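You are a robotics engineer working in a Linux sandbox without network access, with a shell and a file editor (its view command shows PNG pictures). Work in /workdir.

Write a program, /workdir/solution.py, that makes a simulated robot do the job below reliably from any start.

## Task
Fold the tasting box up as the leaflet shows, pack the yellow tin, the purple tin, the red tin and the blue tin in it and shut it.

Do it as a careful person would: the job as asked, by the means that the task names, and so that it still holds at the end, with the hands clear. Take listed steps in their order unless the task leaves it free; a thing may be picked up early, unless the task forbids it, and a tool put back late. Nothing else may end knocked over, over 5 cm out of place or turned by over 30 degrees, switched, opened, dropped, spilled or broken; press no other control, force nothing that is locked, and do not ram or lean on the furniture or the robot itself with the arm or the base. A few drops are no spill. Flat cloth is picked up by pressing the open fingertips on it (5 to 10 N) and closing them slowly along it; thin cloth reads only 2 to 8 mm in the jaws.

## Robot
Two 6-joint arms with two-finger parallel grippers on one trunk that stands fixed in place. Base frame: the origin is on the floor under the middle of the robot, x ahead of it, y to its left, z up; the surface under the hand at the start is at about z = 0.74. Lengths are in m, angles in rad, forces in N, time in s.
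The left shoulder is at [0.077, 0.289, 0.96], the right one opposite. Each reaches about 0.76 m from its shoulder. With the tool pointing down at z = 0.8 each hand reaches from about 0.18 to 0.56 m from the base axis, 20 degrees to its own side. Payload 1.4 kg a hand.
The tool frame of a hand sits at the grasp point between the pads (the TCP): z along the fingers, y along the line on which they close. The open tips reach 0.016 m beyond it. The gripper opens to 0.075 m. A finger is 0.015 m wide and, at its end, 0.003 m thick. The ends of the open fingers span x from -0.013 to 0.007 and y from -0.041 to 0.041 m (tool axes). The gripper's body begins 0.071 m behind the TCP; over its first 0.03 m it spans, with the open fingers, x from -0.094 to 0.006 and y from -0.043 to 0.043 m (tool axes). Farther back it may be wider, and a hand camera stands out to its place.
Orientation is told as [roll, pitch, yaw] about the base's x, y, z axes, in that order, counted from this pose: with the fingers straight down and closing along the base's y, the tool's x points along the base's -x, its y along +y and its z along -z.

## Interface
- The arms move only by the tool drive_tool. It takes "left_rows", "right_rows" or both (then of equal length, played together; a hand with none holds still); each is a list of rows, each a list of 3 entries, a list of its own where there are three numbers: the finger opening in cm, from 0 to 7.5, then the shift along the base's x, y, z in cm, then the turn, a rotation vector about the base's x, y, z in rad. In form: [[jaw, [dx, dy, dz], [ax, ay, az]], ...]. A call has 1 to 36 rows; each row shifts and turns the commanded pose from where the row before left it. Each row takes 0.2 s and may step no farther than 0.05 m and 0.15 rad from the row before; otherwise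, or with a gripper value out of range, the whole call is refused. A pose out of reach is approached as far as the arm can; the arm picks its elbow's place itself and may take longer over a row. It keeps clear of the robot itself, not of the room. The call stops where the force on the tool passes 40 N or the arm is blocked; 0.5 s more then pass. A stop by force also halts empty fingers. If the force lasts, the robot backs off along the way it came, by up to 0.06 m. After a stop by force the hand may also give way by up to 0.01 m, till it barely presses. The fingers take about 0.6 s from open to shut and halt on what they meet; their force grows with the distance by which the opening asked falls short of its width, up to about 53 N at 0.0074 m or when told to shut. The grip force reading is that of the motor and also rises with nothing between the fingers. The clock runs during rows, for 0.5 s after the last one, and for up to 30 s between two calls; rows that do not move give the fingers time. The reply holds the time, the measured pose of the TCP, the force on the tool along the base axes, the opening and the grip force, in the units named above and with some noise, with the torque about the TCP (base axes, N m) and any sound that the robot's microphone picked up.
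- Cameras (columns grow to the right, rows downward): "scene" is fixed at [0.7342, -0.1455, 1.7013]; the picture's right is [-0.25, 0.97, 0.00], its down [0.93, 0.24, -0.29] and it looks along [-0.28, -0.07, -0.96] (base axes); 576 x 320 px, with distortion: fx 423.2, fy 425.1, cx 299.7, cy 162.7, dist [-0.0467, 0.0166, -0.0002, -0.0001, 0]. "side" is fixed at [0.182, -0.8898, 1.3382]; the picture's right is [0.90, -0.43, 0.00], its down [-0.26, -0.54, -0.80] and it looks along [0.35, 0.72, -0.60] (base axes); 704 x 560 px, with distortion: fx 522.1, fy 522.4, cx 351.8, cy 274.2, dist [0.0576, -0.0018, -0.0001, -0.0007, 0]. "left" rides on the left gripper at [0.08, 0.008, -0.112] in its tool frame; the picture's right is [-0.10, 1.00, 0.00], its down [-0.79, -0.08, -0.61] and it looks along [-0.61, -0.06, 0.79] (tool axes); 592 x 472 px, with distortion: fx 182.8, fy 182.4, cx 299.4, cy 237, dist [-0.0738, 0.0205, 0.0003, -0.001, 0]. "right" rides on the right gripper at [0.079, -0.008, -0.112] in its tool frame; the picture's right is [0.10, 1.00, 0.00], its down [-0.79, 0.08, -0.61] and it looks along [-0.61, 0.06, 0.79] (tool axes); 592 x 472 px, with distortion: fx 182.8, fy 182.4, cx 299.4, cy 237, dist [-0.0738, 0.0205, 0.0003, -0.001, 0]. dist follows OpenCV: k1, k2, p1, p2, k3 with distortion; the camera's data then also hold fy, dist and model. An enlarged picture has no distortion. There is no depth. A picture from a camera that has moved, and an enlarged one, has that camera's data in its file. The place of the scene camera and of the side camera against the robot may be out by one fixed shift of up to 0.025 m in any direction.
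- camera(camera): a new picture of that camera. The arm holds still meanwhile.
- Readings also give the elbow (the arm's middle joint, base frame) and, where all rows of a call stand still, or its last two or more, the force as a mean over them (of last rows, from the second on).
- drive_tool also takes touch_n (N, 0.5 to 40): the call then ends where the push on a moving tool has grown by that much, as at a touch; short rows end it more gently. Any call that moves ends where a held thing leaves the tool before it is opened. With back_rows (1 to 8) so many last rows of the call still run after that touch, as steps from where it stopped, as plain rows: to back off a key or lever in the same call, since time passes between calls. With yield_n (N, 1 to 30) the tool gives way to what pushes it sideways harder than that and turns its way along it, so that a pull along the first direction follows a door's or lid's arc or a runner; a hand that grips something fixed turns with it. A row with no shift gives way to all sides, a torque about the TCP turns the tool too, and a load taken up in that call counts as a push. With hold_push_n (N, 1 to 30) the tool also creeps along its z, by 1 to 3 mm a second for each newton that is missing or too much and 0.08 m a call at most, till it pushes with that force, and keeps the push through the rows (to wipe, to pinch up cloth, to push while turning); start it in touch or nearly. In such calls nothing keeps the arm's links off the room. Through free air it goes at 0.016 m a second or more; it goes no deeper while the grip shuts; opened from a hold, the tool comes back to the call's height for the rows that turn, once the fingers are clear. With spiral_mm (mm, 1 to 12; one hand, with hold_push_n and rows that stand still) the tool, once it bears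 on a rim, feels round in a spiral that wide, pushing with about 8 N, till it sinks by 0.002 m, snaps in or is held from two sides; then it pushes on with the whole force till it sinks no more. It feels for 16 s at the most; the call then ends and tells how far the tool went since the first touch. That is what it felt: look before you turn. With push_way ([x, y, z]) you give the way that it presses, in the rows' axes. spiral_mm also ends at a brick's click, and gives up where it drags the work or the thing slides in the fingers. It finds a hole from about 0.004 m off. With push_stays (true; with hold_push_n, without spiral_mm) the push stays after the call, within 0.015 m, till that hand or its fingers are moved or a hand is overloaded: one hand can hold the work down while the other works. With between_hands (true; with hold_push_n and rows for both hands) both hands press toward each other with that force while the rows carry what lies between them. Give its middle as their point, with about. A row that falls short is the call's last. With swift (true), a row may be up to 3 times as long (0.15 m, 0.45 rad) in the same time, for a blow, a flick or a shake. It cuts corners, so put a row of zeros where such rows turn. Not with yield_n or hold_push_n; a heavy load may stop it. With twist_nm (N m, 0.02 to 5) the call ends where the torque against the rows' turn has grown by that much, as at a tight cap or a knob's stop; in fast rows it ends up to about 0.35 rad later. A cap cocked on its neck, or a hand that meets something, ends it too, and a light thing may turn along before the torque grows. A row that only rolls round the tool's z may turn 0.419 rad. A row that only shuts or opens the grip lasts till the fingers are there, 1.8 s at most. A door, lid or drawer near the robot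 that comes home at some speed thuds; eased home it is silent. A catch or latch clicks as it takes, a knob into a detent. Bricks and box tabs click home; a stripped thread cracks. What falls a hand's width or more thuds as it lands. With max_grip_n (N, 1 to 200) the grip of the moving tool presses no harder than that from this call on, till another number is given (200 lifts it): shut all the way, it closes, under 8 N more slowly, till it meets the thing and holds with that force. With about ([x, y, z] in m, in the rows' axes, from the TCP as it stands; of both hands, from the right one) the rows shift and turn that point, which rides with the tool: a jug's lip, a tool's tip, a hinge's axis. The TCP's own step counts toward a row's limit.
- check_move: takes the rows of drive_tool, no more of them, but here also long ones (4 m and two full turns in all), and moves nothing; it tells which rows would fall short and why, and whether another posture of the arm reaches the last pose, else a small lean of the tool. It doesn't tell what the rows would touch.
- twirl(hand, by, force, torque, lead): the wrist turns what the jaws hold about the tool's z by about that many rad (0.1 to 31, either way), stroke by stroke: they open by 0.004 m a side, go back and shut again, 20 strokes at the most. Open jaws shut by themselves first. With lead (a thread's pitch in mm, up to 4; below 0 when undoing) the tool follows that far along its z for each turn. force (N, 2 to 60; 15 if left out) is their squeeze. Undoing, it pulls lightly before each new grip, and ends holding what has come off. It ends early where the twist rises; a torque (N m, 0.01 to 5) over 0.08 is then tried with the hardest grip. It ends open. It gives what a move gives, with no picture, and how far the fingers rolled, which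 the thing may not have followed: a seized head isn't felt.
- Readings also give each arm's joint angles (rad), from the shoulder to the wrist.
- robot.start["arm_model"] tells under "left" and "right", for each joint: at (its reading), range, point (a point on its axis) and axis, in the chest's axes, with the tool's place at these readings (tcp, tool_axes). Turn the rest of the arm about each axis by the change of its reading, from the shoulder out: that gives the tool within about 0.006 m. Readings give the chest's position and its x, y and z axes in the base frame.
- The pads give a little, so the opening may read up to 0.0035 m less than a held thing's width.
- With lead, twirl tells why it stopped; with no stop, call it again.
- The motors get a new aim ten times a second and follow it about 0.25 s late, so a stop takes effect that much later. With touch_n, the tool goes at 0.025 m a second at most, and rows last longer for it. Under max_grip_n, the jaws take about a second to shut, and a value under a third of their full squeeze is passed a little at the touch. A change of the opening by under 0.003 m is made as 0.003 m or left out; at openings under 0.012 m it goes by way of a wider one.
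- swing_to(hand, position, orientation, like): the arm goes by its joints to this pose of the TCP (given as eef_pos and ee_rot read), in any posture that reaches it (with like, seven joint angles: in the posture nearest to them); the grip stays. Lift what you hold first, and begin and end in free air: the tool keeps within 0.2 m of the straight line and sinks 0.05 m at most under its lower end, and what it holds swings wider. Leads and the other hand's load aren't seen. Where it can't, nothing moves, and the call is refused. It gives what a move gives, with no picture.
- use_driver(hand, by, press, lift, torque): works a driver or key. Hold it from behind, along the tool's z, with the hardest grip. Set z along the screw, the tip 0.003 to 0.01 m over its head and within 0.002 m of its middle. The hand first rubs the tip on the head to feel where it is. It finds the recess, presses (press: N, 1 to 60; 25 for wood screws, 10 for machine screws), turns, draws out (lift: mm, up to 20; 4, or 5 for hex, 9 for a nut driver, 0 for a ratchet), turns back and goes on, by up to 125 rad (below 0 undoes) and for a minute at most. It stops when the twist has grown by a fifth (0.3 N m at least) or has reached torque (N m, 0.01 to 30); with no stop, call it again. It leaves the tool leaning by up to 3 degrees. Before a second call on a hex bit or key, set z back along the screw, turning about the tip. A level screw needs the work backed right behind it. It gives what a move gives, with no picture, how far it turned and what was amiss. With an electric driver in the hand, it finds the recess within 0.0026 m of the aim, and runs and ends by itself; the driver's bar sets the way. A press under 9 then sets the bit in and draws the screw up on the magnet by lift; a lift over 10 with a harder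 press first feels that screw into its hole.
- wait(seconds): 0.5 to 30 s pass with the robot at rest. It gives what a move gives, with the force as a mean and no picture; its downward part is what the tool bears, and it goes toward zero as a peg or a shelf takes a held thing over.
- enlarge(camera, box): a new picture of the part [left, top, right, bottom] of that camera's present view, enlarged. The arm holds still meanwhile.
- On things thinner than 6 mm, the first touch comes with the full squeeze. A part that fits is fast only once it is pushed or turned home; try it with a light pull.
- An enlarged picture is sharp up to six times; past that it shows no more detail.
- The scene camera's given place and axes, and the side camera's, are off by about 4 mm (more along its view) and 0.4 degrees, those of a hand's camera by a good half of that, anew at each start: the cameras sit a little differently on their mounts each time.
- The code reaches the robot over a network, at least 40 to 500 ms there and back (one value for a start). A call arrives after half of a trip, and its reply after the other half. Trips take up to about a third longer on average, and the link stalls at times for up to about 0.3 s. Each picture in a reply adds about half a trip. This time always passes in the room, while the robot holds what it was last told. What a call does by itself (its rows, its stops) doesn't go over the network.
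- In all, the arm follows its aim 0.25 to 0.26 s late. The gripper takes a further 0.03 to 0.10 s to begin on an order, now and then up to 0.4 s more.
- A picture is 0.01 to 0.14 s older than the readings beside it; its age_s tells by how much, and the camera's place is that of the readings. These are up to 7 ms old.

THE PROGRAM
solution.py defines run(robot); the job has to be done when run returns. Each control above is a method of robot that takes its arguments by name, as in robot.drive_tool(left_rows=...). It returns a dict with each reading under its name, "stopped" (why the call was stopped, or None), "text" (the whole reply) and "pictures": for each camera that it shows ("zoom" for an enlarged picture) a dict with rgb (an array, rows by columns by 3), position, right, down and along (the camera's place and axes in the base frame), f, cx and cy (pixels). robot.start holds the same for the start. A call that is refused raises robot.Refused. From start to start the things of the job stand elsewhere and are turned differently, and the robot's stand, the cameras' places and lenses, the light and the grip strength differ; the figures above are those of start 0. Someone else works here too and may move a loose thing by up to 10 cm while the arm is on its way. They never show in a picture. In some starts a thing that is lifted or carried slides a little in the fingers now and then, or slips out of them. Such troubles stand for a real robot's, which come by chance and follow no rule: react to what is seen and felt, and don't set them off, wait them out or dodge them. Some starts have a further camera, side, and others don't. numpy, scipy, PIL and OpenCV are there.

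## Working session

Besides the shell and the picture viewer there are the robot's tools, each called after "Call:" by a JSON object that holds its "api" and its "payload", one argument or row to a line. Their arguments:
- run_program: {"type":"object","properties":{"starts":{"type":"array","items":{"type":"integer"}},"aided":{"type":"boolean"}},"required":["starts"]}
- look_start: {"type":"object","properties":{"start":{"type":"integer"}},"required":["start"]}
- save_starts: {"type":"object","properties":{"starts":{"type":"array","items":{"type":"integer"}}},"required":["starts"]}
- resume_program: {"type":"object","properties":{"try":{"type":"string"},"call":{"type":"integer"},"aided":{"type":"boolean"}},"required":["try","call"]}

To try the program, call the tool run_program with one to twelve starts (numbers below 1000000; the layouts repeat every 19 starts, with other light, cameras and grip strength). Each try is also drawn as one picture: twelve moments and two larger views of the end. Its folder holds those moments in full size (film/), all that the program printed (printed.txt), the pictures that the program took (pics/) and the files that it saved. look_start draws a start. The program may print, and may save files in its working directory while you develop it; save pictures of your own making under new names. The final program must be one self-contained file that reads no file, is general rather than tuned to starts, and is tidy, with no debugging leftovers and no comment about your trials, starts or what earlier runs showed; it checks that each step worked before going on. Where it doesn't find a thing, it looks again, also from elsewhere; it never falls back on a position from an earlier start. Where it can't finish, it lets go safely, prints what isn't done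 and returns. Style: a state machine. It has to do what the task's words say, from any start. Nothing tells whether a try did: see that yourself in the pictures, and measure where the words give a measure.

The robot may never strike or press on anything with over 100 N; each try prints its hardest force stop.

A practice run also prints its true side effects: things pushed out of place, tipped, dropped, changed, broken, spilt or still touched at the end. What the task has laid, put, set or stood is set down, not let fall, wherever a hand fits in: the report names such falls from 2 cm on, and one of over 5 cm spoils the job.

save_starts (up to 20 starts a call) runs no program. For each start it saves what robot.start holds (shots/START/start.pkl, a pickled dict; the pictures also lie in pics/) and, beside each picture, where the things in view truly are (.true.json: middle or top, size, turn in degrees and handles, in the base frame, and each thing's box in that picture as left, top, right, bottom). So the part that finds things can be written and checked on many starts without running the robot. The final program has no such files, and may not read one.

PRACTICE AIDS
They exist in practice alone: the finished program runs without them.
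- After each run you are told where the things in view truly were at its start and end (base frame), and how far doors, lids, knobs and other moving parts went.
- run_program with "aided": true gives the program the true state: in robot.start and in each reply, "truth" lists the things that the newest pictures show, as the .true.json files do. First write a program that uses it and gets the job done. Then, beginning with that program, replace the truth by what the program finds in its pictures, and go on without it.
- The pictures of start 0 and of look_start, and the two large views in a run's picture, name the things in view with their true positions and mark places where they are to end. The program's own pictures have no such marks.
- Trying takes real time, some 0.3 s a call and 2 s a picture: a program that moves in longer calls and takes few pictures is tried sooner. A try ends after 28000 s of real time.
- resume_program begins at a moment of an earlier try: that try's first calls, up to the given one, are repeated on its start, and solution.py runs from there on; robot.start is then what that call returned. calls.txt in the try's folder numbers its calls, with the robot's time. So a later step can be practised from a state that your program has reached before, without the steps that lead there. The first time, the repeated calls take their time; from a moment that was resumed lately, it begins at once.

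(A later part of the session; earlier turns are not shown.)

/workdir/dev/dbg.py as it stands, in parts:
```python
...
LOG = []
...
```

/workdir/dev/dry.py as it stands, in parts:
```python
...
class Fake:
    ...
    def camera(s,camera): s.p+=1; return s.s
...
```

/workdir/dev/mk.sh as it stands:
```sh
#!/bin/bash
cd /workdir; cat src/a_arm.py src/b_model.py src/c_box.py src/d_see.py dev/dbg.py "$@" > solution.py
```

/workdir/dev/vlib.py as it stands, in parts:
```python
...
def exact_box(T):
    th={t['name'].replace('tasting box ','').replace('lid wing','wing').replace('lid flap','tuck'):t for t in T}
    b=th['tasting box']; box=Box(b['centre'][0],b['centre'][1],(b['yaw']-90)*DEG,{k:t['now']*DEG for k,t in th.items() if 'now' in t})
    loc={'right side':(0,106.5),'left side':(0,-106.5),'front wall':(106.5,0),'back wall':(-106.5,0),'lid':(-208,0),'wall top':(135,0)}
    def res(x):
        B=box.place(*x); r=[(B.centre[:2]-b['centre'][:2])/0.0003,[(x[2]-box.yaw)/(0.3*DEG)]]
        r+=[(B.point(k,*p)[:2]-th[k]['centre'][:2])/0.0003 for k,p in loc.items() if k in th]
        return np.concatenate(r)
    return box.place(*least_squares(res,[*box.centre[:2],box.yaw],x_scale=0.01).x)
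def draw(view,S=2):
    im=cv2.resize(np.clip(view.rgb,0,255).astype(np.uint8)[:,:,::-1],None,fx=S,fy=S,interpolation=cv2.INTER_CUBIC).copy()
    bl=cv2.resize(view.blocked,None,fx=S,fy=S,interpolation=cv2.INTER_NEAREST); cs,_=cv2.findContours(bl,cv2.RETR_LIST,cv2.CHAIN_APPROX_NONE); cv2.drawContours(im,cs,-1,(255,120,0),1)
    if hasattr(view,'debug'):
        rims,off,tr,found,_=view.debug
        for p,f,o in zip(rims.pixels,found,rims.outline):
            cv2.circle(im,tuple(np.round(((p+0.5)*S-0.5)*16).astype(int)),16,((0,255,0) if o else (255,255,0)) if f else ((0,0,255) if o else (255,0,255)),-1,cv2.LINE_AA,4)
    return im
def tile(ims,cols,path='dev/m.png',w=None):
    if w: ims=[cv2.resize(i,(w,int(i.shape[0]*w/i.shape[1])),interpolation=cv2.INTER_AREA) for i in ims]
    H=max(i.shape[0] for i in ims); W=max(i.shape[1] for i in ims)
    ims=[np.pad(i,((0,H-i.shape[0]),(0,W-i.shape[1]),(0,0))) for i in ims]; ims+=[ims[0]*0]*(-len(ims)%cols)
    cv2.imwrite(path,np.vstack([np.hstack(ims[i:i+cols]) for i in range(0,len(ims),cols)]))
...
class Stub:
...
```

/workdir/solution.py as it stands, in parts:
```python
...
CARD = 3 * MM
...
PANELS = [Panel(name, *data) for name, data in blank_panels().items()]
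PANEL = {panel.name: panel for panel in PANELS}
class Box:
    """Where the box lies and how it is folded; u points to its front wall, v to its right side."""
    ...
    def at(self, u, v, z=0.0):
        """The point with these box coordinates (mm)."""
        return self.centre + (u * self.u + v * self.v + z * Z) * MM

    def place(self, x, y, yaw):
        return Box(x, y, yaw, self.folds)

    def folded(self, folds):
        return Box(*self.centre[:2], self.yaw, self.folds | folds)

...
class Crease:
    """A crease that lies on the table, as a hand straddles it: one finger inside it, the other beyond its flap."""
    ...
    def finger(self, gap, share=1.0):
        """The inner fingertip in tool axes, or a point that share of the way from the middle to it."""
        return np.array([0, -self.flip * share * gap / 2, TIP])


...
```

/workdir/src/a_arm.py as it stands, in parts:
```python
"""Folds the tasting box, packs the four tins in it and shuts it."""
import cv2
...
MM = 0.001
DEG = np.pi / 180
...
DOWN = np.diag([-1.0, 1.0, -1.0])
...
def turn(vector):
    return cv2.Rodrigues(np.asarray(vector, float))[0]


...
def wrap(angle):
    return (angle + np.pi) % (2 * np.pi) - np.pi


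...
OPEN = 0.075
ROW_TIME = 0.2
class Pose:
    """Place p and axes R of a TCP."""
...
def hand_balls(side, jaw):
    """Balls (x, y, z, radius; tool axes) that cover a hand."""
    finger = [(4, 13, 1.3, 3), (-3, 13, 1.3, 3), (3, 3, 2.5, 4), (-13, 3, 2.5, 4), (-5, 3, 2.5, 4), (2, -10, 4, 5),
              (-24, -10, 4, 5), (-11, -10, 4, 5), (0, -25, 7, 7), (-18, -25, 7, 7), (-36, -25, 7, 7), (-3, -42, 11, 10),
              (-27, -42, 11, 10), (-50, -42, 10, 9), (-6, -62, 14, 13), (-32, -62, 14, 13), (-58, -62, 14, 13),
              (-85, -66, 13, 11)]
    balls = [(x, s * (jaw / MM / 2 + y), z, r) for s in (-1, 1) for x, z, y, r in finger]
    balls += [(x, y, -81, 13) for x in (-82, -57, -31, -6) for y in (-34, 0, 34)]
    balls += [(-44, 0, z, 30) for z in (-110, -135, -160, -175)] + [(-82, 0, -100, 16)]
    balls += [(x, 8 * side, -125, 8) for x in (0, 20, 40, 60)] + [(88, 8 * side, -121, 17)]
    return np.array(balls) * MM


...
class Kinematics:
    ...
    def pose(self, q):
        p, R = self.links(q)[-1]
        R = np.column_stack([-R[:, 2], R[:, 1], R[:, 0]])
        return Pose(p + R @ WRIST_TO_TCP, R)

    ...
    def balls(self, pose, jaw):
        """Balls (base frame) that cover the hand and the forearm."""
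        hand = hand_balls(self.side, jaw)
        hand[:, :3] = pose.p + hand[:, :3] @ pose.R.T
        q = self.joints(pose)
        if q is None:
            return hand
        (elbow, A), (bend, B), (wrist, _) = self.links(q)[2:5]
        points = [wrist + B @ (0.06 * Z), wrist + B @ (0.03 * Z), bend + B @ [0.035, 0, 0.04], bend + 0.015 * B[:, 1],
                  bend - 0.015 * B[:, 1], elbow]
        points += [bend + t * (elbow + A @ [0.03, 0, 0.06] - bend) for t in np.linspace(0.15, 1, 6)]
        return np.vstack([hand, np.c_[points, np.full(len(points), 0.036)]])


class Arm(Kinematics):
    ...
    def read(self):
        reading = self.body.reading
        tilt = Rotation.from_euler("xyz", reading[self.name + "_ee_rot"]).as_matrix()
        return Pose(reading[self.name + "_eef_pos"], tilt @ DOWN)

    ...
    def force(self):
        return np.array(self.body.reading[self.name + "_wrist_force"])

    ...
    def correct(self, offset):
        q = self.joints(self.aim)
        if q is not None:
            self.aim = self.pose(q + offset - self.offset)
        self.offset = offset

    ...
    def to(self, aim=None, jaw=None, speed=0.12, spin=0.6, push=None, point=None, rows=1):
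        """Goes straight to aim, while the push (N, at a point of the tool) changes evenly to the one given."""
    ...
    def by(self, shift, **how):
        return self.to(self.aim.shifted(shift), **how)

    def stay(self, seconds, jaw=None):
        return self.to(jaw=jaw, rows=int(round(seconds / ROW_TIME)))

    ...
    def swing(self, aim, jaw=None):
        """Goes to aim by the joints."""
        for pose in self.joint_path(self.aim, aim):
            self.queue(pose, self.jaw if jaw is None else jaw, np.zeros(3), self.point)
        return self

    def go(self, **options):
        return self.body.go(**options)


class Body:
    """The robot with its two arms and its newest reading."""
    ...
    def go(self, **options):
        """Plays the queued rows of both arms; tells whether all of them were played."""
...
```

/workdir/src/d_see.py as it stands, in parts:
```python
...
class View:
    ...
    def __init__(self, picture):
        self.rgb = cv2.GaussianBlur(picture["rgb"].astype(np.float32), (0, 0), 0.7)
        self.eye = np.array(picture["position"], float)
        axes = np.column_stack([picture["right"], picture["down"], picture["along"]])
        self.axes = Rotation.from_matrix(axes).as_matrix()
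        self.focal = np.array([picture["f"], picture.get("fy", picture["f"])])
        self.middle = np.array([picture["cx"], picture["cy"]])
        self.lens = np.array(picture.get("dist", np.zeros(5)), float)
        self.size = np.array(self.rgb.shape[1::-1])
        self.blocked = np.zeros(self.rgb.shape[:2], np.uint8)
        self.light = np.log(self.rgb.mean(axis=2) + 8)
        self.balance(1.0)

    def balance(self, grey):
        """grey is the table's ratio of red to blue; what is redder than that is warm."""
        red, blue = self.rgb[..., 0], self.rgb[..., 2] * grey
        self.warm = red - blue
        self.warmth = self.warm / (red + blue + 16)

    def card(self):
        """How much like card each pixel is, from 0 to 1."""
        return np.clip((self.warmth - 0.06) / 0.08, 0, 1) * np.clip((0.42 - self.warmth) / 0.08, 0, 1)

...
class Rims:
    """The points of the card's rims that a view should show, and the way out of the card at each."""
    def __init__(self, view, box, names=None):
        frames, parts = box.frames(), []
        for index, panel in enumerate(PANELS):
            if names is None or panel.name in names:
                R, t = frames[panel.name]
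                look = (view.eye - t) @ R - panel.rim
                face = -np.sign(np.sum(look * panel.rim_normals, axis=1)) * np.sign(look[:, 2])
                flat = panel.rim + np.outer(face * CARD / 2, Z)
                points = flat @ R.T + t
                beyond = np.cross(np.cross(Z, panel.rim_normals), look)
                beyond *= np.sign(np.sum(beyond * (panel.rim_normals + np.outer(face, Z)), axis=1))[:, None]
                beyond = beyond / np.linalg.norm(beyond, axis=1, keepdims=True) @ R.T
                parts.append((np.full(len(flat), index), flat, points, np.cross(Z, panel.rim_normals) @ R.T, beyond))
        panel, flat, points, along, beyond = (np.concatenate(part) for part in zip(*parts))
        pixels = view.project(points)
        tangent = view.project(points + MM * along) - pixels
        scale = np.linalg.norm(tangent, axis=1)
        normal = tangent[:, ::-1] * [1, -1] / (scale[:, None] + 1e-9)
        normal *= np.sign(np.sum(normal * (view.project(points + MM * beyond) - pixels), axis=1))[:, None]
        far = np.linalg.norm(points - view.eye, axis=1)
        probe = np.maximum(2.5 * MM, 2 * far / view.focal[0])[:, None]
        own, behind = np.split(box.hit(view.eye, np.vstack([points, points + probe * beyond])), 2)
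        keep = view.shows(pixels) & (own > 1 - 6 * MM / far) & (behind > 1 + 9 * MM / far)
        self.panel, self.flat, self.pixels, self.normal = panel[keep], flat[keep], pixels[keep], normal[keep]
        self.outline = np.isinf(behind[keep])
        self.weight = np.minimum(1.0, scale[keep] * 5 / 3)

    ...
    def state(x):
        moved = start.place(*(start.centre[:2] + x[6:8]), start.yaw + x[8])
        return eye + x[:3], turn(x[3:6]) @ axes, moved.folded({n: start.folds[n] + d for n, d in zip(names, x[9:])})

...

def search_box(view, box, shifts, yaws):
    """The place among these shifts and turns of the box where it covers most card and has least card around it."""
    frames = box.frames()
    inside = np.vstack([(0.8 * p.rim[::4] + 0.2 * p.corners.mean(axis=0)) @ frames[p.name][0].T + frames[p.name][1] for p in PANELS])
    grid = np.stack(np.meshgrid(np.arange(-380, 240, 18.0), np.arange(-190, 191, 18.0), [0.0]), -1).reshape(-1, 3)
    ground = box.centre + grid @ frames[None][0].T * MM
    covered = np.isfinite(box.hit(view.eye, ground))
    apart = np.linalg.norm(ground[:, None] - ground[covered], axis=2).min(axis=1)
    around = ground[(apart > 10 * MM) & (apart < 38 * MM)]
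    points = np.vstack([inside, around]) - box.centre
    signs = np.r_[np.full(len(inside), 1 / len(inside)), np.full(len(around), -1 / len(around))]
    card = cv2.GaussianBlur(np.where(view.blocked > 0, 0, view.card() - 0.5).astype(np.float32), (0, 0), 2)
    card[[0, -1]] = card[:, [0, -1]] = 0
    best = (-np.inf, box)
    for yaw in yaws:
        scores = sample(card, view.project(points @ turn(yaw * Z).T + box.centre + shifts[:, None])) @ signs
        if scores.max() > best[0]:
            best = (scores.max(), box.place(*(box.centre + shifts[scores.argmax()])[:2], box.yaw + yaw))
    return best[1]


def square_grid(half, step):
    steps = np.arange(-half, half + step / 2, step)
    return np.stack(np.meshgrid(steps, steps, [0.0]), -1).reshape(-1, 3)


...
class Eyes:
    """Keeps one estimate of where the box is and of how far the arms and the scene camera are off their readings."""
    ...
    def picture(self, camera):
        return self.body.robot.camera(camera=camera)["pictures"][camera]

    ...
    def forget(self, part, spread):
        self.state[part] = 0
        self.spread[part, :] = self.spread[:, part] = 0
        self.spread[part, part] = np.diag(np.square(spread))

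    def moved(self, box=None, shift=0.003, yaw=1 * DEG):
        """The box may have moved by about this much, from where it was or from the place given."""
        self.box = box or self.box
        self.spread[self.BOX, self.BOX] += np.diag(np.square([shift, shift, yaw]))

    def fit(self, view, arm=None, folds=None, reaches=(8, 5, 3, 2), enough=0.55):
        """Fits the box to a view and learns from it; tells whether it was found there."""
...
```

View /workdir/dev/m.png

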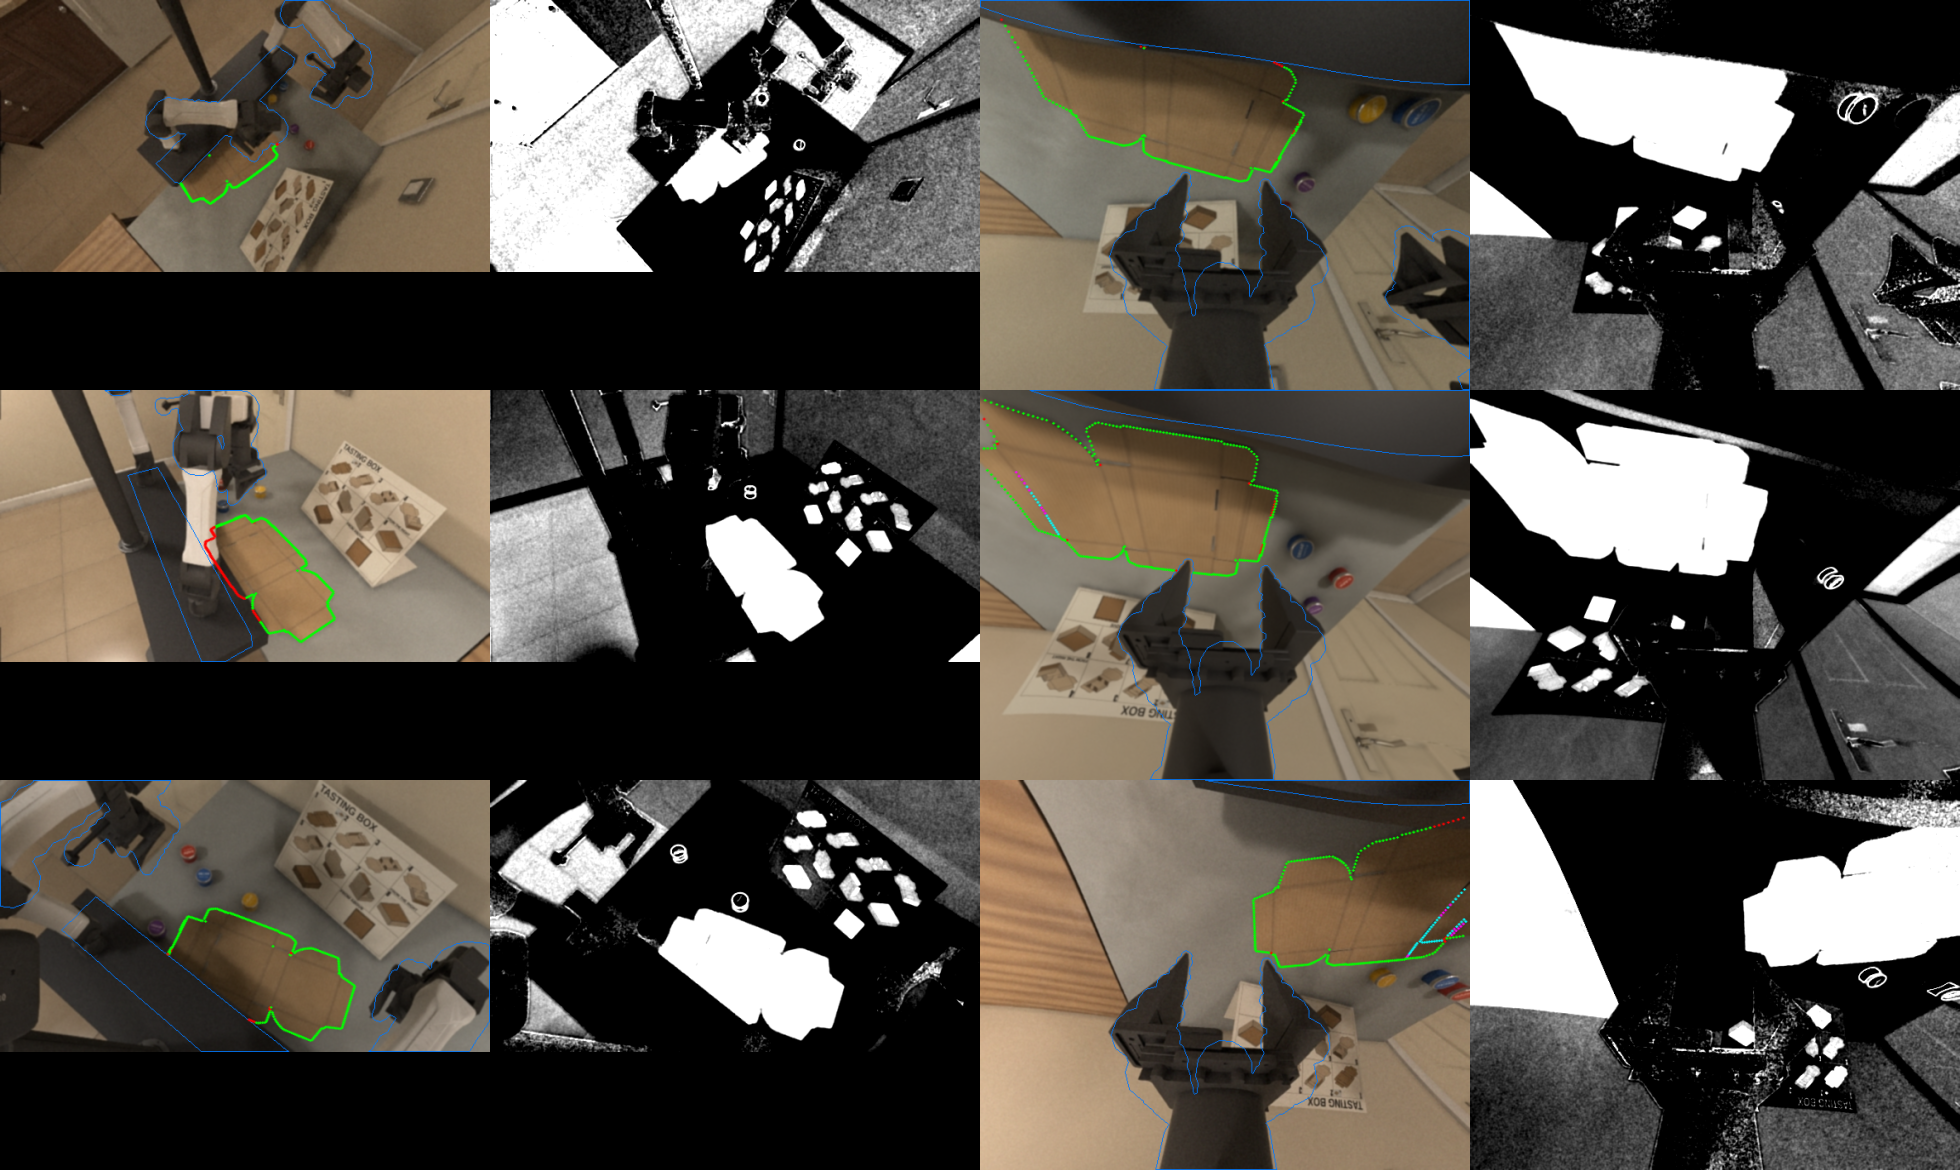

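```bash
cd /workdir; python3 - <<'E'
s=open('src/d_see.py').read()
s=s.replace("np.clip((self.warmth - 0.06) / 0.08, 0, 1) * np.clip((0.42 - self.warmth) / 0.08, 0, 1)","np.clip((self.warmth - 0.11) / 0.07, 0, 1) * np.clip((0.36 - self.warmth) / 0.07, 0, 1)")
s=s.replace("np.cross(Z, panel.rim_normals) @ R.T, beyond))","np.cross(Z, panel.rim_normals) @ R.T, beyond,\n                              np.abs(look[:, 2])))")
s=s.replace("panel, flat, points, along, beyond = (","panel, flat, points, along, beyond, over = (")
s=s.replace("(own > 1 - 6 * MM / far) & (behind > 1 + 9 * MM / far)","(own > 1 - 6 * MM / far) & (behind > 1 + np.maximum(9 * MM / far, 6 * MM / (over + 1e-6)))")
s=s.replace('''def search_box(''','''def carried_by(name):
    names = [name]
    for panel in PANELS:
        if panel.parent in names:
            names.append(panel.name)
    return names


def scan_fold(view, box, name, angles):
    """For each angle of a crease, how well the rims of what hangs on it are borne out by the picture."""
    scores = []
    for angle in angles:
        rims = Rims(view, box.folded({name: angle}), carried_by(name))
        contrast = rims.contrast(view, 2) * [0.6, 0.9, 1, 0.9, 0.6] if len(rims.panel) else np.zeros((0, 1))
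        scores.append(rims.weight @ (np.clip(contrast.max(axis=1), 0, 1) - np.where(rims.outline, 0.45, 0.3)))
    return np.array(scores)


def search_box(''')
s+='''
    def look(self, arm=None, scans=None, folds=None):
        """Looks at the box; scans gives for creases that may be anywhere the least and the most angle (degrees)."""
        view = self.seen = self.view(arm)
        scans = scans or {}
        folds = {name: 3 * DEG for name in scans} | (folds or {})
        loose = {each for name in scans for each in carried_by(name)}
        view.skipped = loose
        found = self.fit(view, arm, {name: folds[name] for name in folds if name not in loose}, (14, 9, 5, 3, 2))
        if not found:
            self.moved(search_box(view, self.box, square_grid(0.12, 0.008), np.arange(-30, 31, 3) * DEG), 0.015, 4 * DEG)
            found = self.fit(view, arm, {name: folds[name] for name in folds if name not in loose}, (14, 9, 5, 3, 2))
        for name, (least, most) in scans.items():
            angles = np.arange(least, most + 1, 3) * DEG
            self.box = self.box.folded({name: angles[scan_fold(view, self.box, name, angles).argmax()]})
        view.skipped = set()
        return self.fit(view, arm, folds, (3, 2)) if scans else found
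'''
s=s.replace("if names is None or panel.name in names:","if panel.name in names if names else panel.name not in view.skipped:")
s=s.replace("        self.balance(1.0)\n","        self.skipped = set()\n        self.balance(1.0)\n")
open('src/d_see.py','w').write(s)
s=open('src/a_arm.py').read()
s=s.replace("for y in (-34, 0, 34)]","for y in (-34, -17, 0, 17, 34)]")
s=s.replace("        return np.vstack([hand, np.c_[points","        points += [elbow + t * (self.root - elbow) for t in (0.2, 0.4, 0.6, 0.8)]\n        return np.vstack([hand, np.c_[points")
open('src/a_arm.py','w').write(s)
E
cat >> dev/dbg.py <<'E'
def _short(k): return ''.join(w[0] for w in k.split())
def _picture(self, camera):
    r = self.body.robot.camera(camera=camera); self.truth = r.get('truth')
    LOG.append(dict(cam=camera, reply=r, reading={k: v for k, v in self.body.reading.items() if k not in ('pictures', 'truth')}, push=[(a.push, a.point) for a in self.body.arms], state=self.state.copy(), spread=self.spread.copy(), mounts=dict(self.mounts), greys=dict(self.greys),
                    box=self.box and (*self.box.centre[:2], self.box.yaw, dict(self.box.folds))))
    pickle.dump(LOG[-1], open('look%03d.pkl' % (len(LOG) + BASE[0]), 'wb'))
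    return r['pictures'][camera]
Eyes.picture = _picture
BASE = [0]
_look = Eyes.look
def _loud_look(self, arm=None, scans=None, folds=None):
    ok = _look(self, arm, scans, folds); b = self.box
    th = {t['name'].replace('tasting box ', '').replace('lid wing', 'wing').replace('lid flap', 'tuck'): t for t in self.truth or []}
    t = th.get('tasting box')
    print('  look%d %s q%.2f' % (len(LOG) + BASE[0], arm.name[0] if arm else 's', self.share), '%.3f %.3f %.0f' % (*b.centre[:2], b.yaw / DEG), t and 'err %.0f %.0f %.0f tilt %.0f' % (*((b.centre - t['centre'])[:2] * 1000), wrap(b.yaw - (t['yaw'] - 90) * DEG) / DEG, t['tilt']),
          ' '.join('%s=%.0f/%s' % (_short(k), b.folds[k] / DEG, '%.0f' % th[k]['now'] if k in th else '?') for k in b.folds if k != 'base' and (k in (scans or {}) or k in (folds or {}) or k in th and abs(th[k]['now'] - b.folds[k] / DEG) > 4)))
    return ok
Eyes.look = _loud_look
def save(name, body, eyes, **extra):
    d = dict(state=eyes.state, spread=eyes.spread, mounts=eyes.mounts, greys=eyes.greys, box=(*eyes.box.centre[:2], eyes.box.yaw, eyes.box.folds), n=len(LOG) + BASE[0],
             arms=[(a.aim.p, a.aim.R, a.command.p, a.command.R, a.jaw, a.push, a.point, a.offset) for a in body.arms], reading={k: v for k, v in body.reading.items() if k not in ('pictures', 'truth')}, extra=extra)
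    pickle.dump(d, open('save_%s.pkl' % name, 'wb')); print('SAVED', name, 't%.1f' % body.reading['t'])
def load(blob, body, eyes):
    import base64
    d = pickle.loads(base64.b64decode(blob)); BASE[0] = d['n']; body.reading = d['reading']
    eyes.state, eyes.spread, eyes.mounts, eyes.greys, eyes.box = d['state'], d['spread'], d['mounts'], d['greys'], Box(*d['box'])
    for a, (p, R, cp, cR, a.jaw, a.push, a.point, a.offset) in zip(body.arms, d['arms']): a.aim, a.command = Pose(p, R), Pose(cp, cR)
    return d['extra']
E
cat > dev/res.py <<'E'
# res.py RUN NAME: appends the saved state to solution.py and tells the call number to resume from
import sys,glob,pickle,base64,re
d=glob.glob(f'/workdir/runs/{sys.argv[1]}*')[0]; raw=open(f'{d}/save_{sys.argv[2]}.pkl','rb').read()
open('/workdir/solution.py','a').write(f'\nRESUME=({sys.argv[2]!r},{base64.b64encode(raw)!r})\n')
t=pickle.loads(raw)['reading']['t']; L=open(d+'/calls.txt').read().split('\n'); print(d,t)
for i,l in enumerate(L):
    m=re.findall(r'\d+\.\d+',l)
    if m and -0.3<float(m[0])-t<2.5: print(l[:100])
E
cat > dev/f1.py <<'E'

def show(arm, cr, tag):
    a, z, r = cr.read(arm.now, arm.gap)
    print('%-8s t%.0f a %.1f z %.1f psi %.1f g %.1f Fg %.1f F %.0f %.0f' % (tag, arm.body.reading['t'], a / MM, z / MM, r / DEG, arm.gap / MM, arm.grip, arm.force @ cr.out, arm.force[2]))

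FLAPS = {'right side': ('base', 0, 81.5, 50), 'left side': ('base', 0, -81.5, 50), 'inner wall': ('front wall', 135, 0, 51.5), 'tuck': ('lid', -284.5, 0, 42.8),
         'right wing': ('lid', -222, 77.5, 41.5), 'left wing': ('lid', -222, -77.5, 41.5)}
def crease_of(box, name, flip):
    _, u, v, length = FLAPS[name]; out = PANEL[name].out
    return Crease(box.at(u, v), out[0] * box.u + out[1] * box.v, length * MM, flip)

def roll_up(arm, cr, inside, gaps, rolls, press, spin, limit, **o):
    n = int(abs(rolls[1] - rolls[0]) / spin / ROW_TIME) + 1
    for t in np.arange(1, n + 1) / n:
        a, gap, roll = (x + t * (y - x) for x, y in (inside, gaps, rolls))
        arm.to(cr.pose(a, CARD, roll, gap), jaw=limit, spin=9, push=turn(roll / 3 * cr.axis) @ (-press * Z), point=cr.finger(gap))
    return arm.go(**o)

LEVEL = -2.5 * DEG
def raise_flap(eyes, arm, name, flip):
    cr = crease_of(eyes.box, name, flip); L = cr.length; start = OPEN - L - 6 * MM
    arm.swing(cr.pose(start, 0.07, LEVEL, OPEN), jaw=OPEN).go()
    eyes.look(arm)
    cr = crease_of(eyes.box, name, flip)
    arm.to(cr.pose(start, 0.012, LEVEL, OPEN), speed=0.08).go()
    for cycle in range(5):
        eyes.look(arm, {name: (0, 60)})
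        cr = crease_of(eyes.box, name, flip); rest = eyes.box.folds[name]
        flat = rest < 4 * DEG
        press = 22 if flat else 16
        a, _, r = cr.read(arm.now, OPEN); a0, _, r0 = cr.read(arm.aim, OPEN)
        show(arm, cr, 'hover')
        arm.to(cr.pose(start + (a0 - a) / 2, CARD - MM, LEVEL - 1 * DEG, OPEN), speed=0.02).to(push=-press * Z, point=cr.finger(OPEN, 0.6)).go(); show(arm, cr, 'down')
        inside = cr.read(arm.now, OPEN)[0]; g = L * np.cos(rest) + inside
        if flat:
            arm.to(cr.pose(inside, CARD - MM, LEVEL - 1 * DEG, g), jaw=L + 4 * MM, point=cr.finger(g, 0.7), rows=5).go(max_grip_n=14); show(arm, cr, 'close')
            g = arm.gap; inside = cr.read(arm.now, g)[0]
            roll_up(arm, cr, (inside, inside), (g, g - 2 * MM), (LEVEL, 16 * DEG), press, 0.09, L + 2 * MM); show(arm, cr, 'roll')
        else:
            arm.to(cr.pose(inside, CARD, LEVEL, g), jaw=0.03, point=cr.finger(g, 0.9), rows=6).go(max_grip_n=10); show(arm, cr, 'close')
            g = arm.gap; inside = cr.read(arm.now, g)[0]
            roll_up(arm, cr, (inside, 3 * MM), (g, L * np.cos(rest) - 3 * MM), (LEVEL, 40 * DEG), press, 0.2, 0.03); show(arm, cr, 'roll')
        eyes.moved(); eyes.look(arm, {name: (0, 120)})
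        if arm.gap < 0.033 and cycle:
            arm.to(cr.pose(2 * MM, CARD, 30 * DEG, CARD), jaw=0, point=cr.finger(0), push=-8 * Z, speed=0.03).stay(0.6).go(max_grip_n=30); show(arm, cr, 'pinch')
            eyes.moved(); eyes.look(arm, {name: (60, 140)})
            return
        inside, _, roll = cr.read(arm.now, arm.gap)
        arm.to(cr.pose(inside + 4 * MM, CARD + 2 * MM, roll, OPEN), jaw=OPEN, push=0, rows=4).to(cr.pose(start, 0.011, LEVEL, OPEN)).go(max_grip_n=200)
        eyes.moved()

def begin(body, eyes):
    body.left.swing(Pose([0.3, 0.28, 0.92], DOWN)); body.right.swing(Pose([0.33, -0.15, 0.93], DOWN)).go()
    v = eyes.view(); eyes.box = search_box(v, Box(0.38, -0.1, 90 * DEG), square_grid(0.24, 0.016), np.arange(-64, 65, 8) * DEG)
    eyes.forget(eyes.BOX, [0.02, 0.02, 0.1]); eyes.fit(v, reaches=(20, 14, 10, 6, 3, 2))
    eyes.fit(eyes.view(body.right), body.right, reaches=(20, 14, 10, 6, 3, 2))

def sides(body, eyes):
    R = body.right
    for s, name in ((1, 'right side'), (-1, 'left side')):
        raise_flap(eyes, R, name, s); cr = crease_of(eyes.box, name, s)
        if s == 1:
            R.to(cr.pose(1.5 * MM, CARD + 2 * MM, 0, CARD), push=-2 * Z, spin=0.4).go(); show(R, cr, 'upright')
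            eyes.moved(eyes.box.place(0.35, -0.12, 86 * DEG).folded({name: 90 * DEG}), 0.005, 3 * DEG); cr = crease_of(eyes.box, name, s)
            R.to(cr.pose(1.5 * MM, CARD + 2 * MM, 0, CARD), push=0, speed=0.06, spin=0.25).go(); show(R, cr, 'drag')
            eyes.look(R, {name: (60, 120)}); cr = crease_of(eyes.box, name, s)
        R.to(cr.pose(2 * MM, CARD + MM, 46 * DEG, CARD), push=-8 * Z, spin=0.4).stay(4).go(); show(R, cr, 'over')
        eyes.moved(); eyes.look(R, {name: (100, 160)})
        R.to(cr.pose(2 * MM, CARD + 2 * MM, 0, CARD), push=0, spin=0.5).stay(0.6, jaw=0.04).by(0.08 * Z).go(max_grip_n=200)
        eyes.moved(); eyes.look(R, {name: (50, 120)})
E
cat > dev/main.py <<'E'

RESUME = None
def run(robot):
    body = Body(robot); eyes = Eyes(body); todo = [globals()[n] for n in STEPS]
    if RESUME:
        load(RESUME[1], body, eyes); todo = todo[STEPS.index(RESUME[0]) + 1:]
    for step in todo:
        step(body, eyes); save(step.__name__, body, eyes)
E
dev/mk.sh dev/f1.py dev/main.py; echo "STEPS=['begin','sides']" >> solution.py; python3 -c "import runpy; runpy.run_path('solution.py')"
```

```text
(no output)
```

Call:
{"api": "run_program", "payload": {
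  "starts": [7],
  "aided": true
}}

```text
start 7: the program crashed; ended at 91 s after 44 calls; force stops 0; side effects: tasting box is still touched; tasting box left side is still touched; picture: runs/027_start7/film.png
truly, at the start (base frame, m): tasting box middle [0.398, -0.071, 0.741], turned 160.0 degrees; tin middle [0.63, 0.222, 0.756], turned 114.0 degrees; tasting box inside top [0.397, -0.072, 0.743], turned 160.0 degrees; tin middle [0.432, 0.213, 0.756], turned -101.0 degrees; tin middle [0.398, 0.382, 0.756], turned 32.0 degrees; tin middle [0.54, 0.317, 0.756], turned -172.0 degrees; tasting box right side middle [0.297, -0.034, 0.741], turned to -0.0 degrees (shut 90.0, open 0.0); tasting box right back ear middle [0.261, -0.134, 0.741], turned to 0.0 degrees (shut 90.0, open 0.0); tasting box right front ear middle [0.334, 0.067, 0.741], turned to -0.0 degrees (shut 90.0, open 0.0); tasting box back wall middle [0.361, -0.171, 0.741], turned to -0.0 degrees (shut 90.0, open 0.0); tasting box front wall middle [0.434, 0.03, 0.741], turned to -0.0 degrees (shut 90.0, open 0.0); tasting box right lid wing middle [0.235, -0.237, 0.741], turned to 0.0 degrees (shut 90.0, open 0.0); tasting box wall top middle [0.444, 0.056, 0.741], turned to -0.0 degrees (shut 90.0, open 0.0); tasting box inner wall middle [0.453, 0.083, 0.741], turned to -0.0 degrees (shut 90.0, open 0.0); tasting box lid middle [0.327, -0.267, 0.741], turned to -0.0 degrees (shut 90.0, open 0.0); tasting box left side middle [0.498, -0.107, 0.741], turned to -0.0 degrees (shut 90.0, open 0.0)
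truly, at the end (base frame, m): tasting box middle [0.427, -0.024, 0.742], turned 167.0 degrees; tin middle [0.63, 0.222, 0.756], turned 114.0 degrees; tasting box inside top [0.426, -0.026, 0.743], turned 167.0 degrees; tin middle [0.432, 0.213, 0.756], turned -101.0 degrees; tin middle [0.398, 0.382, 0.756], turned 32.0 degrees; tin middle [0.54, 0.317, 0.756], turned -172.0 degrees; tasting box left side middle [0.53, -0.049, 0.747], turned to 13.6 degrees (shut 90.0, open 0.0); tasting box left front ear middle [0.554, 0.056, 0.747], turned to 0.0 degrees (shut 90.0, open 0.0); tasting box front wall middle [0.451, 0.08, 0.742], turned to 0.0 degrees (shut 90.0, open 0.0); tasting box wall top middle [0.457, 0.107, 0.742], turned to -0.0 degrees (shut 90.0, open 0.0); tasting box inner wall middle [0.464, 0.134, 0.742], turned to -0.0 degrees (shut 90.0, open 0.0); tasting box left back ear middle [0.505, -0.152, 0.747], turned to 0.0 degrees (shut 90.0, open 0.0); tasting box back wall middle [0.402, -0.128, 0.742], turned to 0.0 degrees (shut 90.0, open 0.0); tasting box right side middle [0.323, 0.0, 0.744], turned to 5.4 degrees (shut 90.0, open 0.0); tasting box right front ear middle [0.347, 0.104, 0.744], turned to -0.0 degrees (shut 90.0, open 0.0); tasting box right back ear middle [0.299, -0.104, 0.744], turned to 0.0 degrees (shut 90.0, open 0.0)
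truly, parts that move: tasting box right side turns from 90 (shut) to 0 (open) degrees: -0 at the start, -0 to 22.5 on the way, 5.4 at the end; tasting box right back ear turns from 90 (shut) to 0 (open) degrees: 0 at the start, 0 to 0 on the way, 0 at the end; tasting box right front ear turns from 90 (shut) to 0 (open) degrees: -0 at the start, -0 to -0 on the way, -0 at the end; tasting box back wall turns from 90 (shut) to 0 (open) degrees: -0 at the start, -0 to -0 on the way, 0 at the end; tasting box front wall turns from 90 (shut) to 0 (open) degrees: -0 at the start, -0 to 0.1 on the way, 0 at the end; tasting box right lid wing turns from 90 (shut) to 0 (open) degrees: 0 at the start, 0 to 0 on the way, 0 at the end; tasting box wall top turns from 90 (shut) to 0 (open) degrees: -0 at the start, -0 to -0 on the way, -0 at the end; tasting box inner wall turns from 90 (shut) to 0 (open) degrees: -0 at the start, -0 to -0 on the way, -0 at the end

  look10 r q0.63 0.353 -0.111 77 err -17 -22 0 tilt 0 rs=112/6
  look11 r q0.52 0.356 -0.107 77 err -14 -25 1 tilt 0 rs=50/5
  look12 r q0.60 0.361 -0.095 76 err -9 -13 0 tilt 0 rs=50/5
  look13 r q0.54 0.361 -0.095 76 err -9 -13 0 tilt 0 rs=50/5 ls=3/0
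hover    t57 a 19.2 z 14.7 psi -2.9 g 74.5 Fg 0.2 F -0 1
down     t60 a 18.6 z 4.0 psi -3.1 g 74.0 Fg 0.0 F -4 23
close    t62 a 17.4 z 4.2 psi -2.9 g 68.9 Fg 13.9 F 2 23
roll     t67 a 16.8 z 4.2 psi 15.2 g 66.7 Fg 11.4 F -1 23
  look14 r q0.51 0.369 -0.103 76 err -3 -21 0 tilt 0 rs=50/5 ls=0/25
  look15 r q0.32 0.369 -0.071 76 err -3 11 0 tilt 0 rs=50/5 ls=12/8
hover    t70 a 21.3 z 12.3 psi -1.9 g 74.8 Fg 0.1 F -3 -0
down     t74 a 16.2 z 4.3 psi -3.0 g 74.5 Fg 0.0 F -2 17
close    t76 a 14.0 z 4.6 psi -2.6 g 65.3 Fg 10.0 F 2 16
roll     t80 a -0.6 z 5.8 psi 39.6 g 32.1 Fg 0.1 F -4 14
  look16 r q0.63 0.371 -0.078 76 err -1 3 0 tilt 0 rs=50/5 ls=29/14
pinch    t83 a -5.5 z 9.3 psi 31.7 g 0.0 Fg 12.4 F 1 7
  look17 r q0.16 0.443 0.042 73 err 70 123 -3 tilt 0 rs=50/5 ls=111/14
over     t91 a -0.9 z 12.0 psi 46.8 g 0.0 Fg 13.3 F -1 12
  look18 r q0.00 0.555 0.162 43 err 128 186 -34 tilt 0 rs=50/5 ls=160/14
!! right [0.52  0.019 0.745] [-0.174  0.087  0.108] [ 0.768  1.511  0.276  1.124 -0.386 -0.556]
Traceback (most recent call last):
  File "solution.py", line 905, in run
    step(body, eyes); save(step.__name__, body, eyes)
    ~~~~^^^^^^^^^^^^
  File "solution.py", line 896, in sides
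    R.to(cr.pose(2 * MM, CARD + 2 * MM, 0, CARD), push=0, spin=0.5).stay(0.6, jaw=0.04).by(0.08 * Z).go(max_grip_n=200)
    ~~~~^^^^^^^^^^^^^^^^^^^^^^^^^^^^^^^^^^^^^^^^^^^^^^^^^^^^^^^^^^^
  File "solution.py", line 259, in to
    self.queue(start.toward(aim, t), jaw, old_push + t * (push - old_push), old_point + t * (point - old_point))
    ~~~~~~~~~~^^^^^^^^^^^^^^^^^^^^^^^^^^^^^^^^^^^^^^^^^^^^^^^^^^^^^^^^^^^^^^^^^^^^^^^^^^^^^^^^^^^^^^^^^^^^^^^^^^
  File "solution.py", line 777, in _loud_queue
    _queue(self, aim, jaw, push, point)
    ~~~~~~^^^^^^^^^^^^^^^^^^^^^^^^^^^^^
  File "solution.py", line 242, in queue
    command = self.loaded(aim, push, point)
  File "solution.py", line 236, in loaded
    raise Trouble("the %s arm cannot reach there" % self.name)
<run_path>.Trouble: the right arm cannot reach there
```

```bash
cd /workdir; head -32 runs/027_start7/printed.txt; cat > dev/looks.py <<'E'
# looks.py RUN cols width n n n: shows logged looks with the true folds drawn
exec(open('/workdir/dev/vlib.py').read())
def restore(path):
    e=pickle.load(open(path,'rb')); body=Body(Stub(e['reading'])); eyes=Eyes(body)
    eyes.state,eyes.spread,eyes.mounts,eyes.greys=e['state'],e['spread'],e['mounts'],e['greys']; eyes.box=e['box'] and Box(*e['box'])
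    for a,(f,p) in zip(body.arms,e['push']): a.push,a.point=f,p; a.correct(eyes.state[eyes.LASTING[a.name]]+eyes.state[eyes.PASSING[a.name]])
    eyes.picture=lambda cam:e['reply']['pictures'][cam]
    return e,body,eyes,getattr(body,e['cam'],None)
def true_folds(e): return {t['name'].replace('tasting box ','').replace('lid wing','wing').replace('lid flap','tuck'):t['now']*DEG for t in e['reply'].get('truth',[]) if 'now' in t}
if __name__=='__main__':
    d=glob.glob(f'/workdir/runs/{sys.argv[1]}*')[0]; ims=[]
    for n in sys.argv[4:]:
        e,body,eyes,arm=restore(f'{d}/look{int(n):03d}.pkl'); eyes.box=eyes.box.folded(true_folds(e)); v=eyes.view(arm); eyes.fit(v,arm,reaches=(14,9,5,3,2),enough=0)
        v.rgb=v.rgb*min(1.6,150/np.median(v.rgb[...,0])); im=draw(v)[:700 if arm else 640]; cv2.putText(im,n,(10,40),0,1.2,(0,255,255),2); ims.append(im)
    tile(ims,int(sys.argv[2]),w=int(sys.argv[3]))
E
python3 dev/looks.py 027 2 960 4 5 6 7
```

```text
SAVED begin t2.5
  look3 r q0.93 0.392 -0.073 70 err -6 -2 -0 tilt 0 
  look4 r q0.87 0.392 -0.073 70 err -6 -2 -0 tilt 0 rs=1/-0
hover    t8 a 20.6 z 15.1 psi -2.6 g 75.1 Fg 0.0 F 0 1
down     t11 a 17.3 z 2.2 psi -2.1 g 74.5 Fg 0.0 F -2 23
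close    t18 a 12.7 z 2.1 psi -2.4 g 65.1 Fg 9.8 F -1 22
roll     t22 a 13.6 z 2.2 psi 14.7 g 63.7 Fg 9.7 F 1 20
  look5 r q0.78 0.391 -0.072 70 err -4 -2 0 tilt 0 rs=22/22
  look6 r q0.86 0.389 -0.071 70 err -6 -1 -0 tilt 0 rs=10/5
hover    t25 a 19.4 z 7.3 psi -1.4 g 74.5 Fg 0.1 F -1 -1
down     t27 a 18.1 z 2.4 psi -1.9 g 74.2 Fg 0.0 F -3 18
close    t29 a 14.5 z 2.2 psi -1.8 g 65.1 Fg 8.2 F 1 15
roll     t33 a 3.5 z 3.9 psi 38.0 g 29.7 Fg 0.1 F -1 16
  look7 r q0.71 0.386 -0.068 70 err -6 -0 -1 tilt 0 rs=6/6
pinch    t36 a 2.9 z 3.7 psi 29.8 g 0.3 Fg 0.0 F 0 7
  look8 r q0.85 0.384 -0.068 70 err -5 -2 -1 tilt 0 rs=96/6
upright  t38 a 4.7 z 4.1 psi -0.6 g 0.3 Fg 0.0 F -2 2
drag     t41 a -0.8 z 4.5 psi 0.2 g 0.5 Fg 0.0 F 1 1
  look9 r q0.58 0.349 -0.114 78 err -21 -25 1 tilt 0 rs=60/6
over     t48 a 0.1 z 7.8 psi 45.8 g 0.0 Fg 0.0 F 1 8
  look10 r q0.63 0.353 -0.111 77 err -17 -22 0 tilt 0 rs=112/6
  look11 r q0.52 0.356 -0.107 77 err -14 -25 1 tilt 0 rs=50/5
  look12 r q0.60 0.361 -0.095 76 err -9 -13 0 tilt 0 rs=50/5
  look13 r q0.54 0.361 -0.095 76 err -9 -13 0 tilt 0 rs=50/5 ls=3/0
hover    t57 a 19.2 z 14.7 psi -2.9 g 74.5 Fg 0.2 F -0 1
down     t60 a 18.6 z 4.0 psi -3.1 g 74.0 Fg 0.0 F -4 23
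close    t62 a 17.4 z 4.2 psi -2.9 g 68.9 Fg 13.9 F 2 23
roll     t67 a 16.8 z 4.2 psi 15.2 g 66.7 Fg 11.4 F -1 23
  look14 r q0.51 0.369 -0.103 76 err -3 -21 0 tilt 0 rs=50/5 ls=0/25
  look15 r q0.32 0.369 -0.071 76 err -3 11 0 tilt 0 rs=50/5 ls=12/8
hover    t70 a 21.3 z 12.3 psi -1.9 g 74.8 Fg 0.1 F -3 -0
down     t74 a 16.2 z 4.3 psi -3.0 g 74.5 Fg 0.0 F -2 17
```

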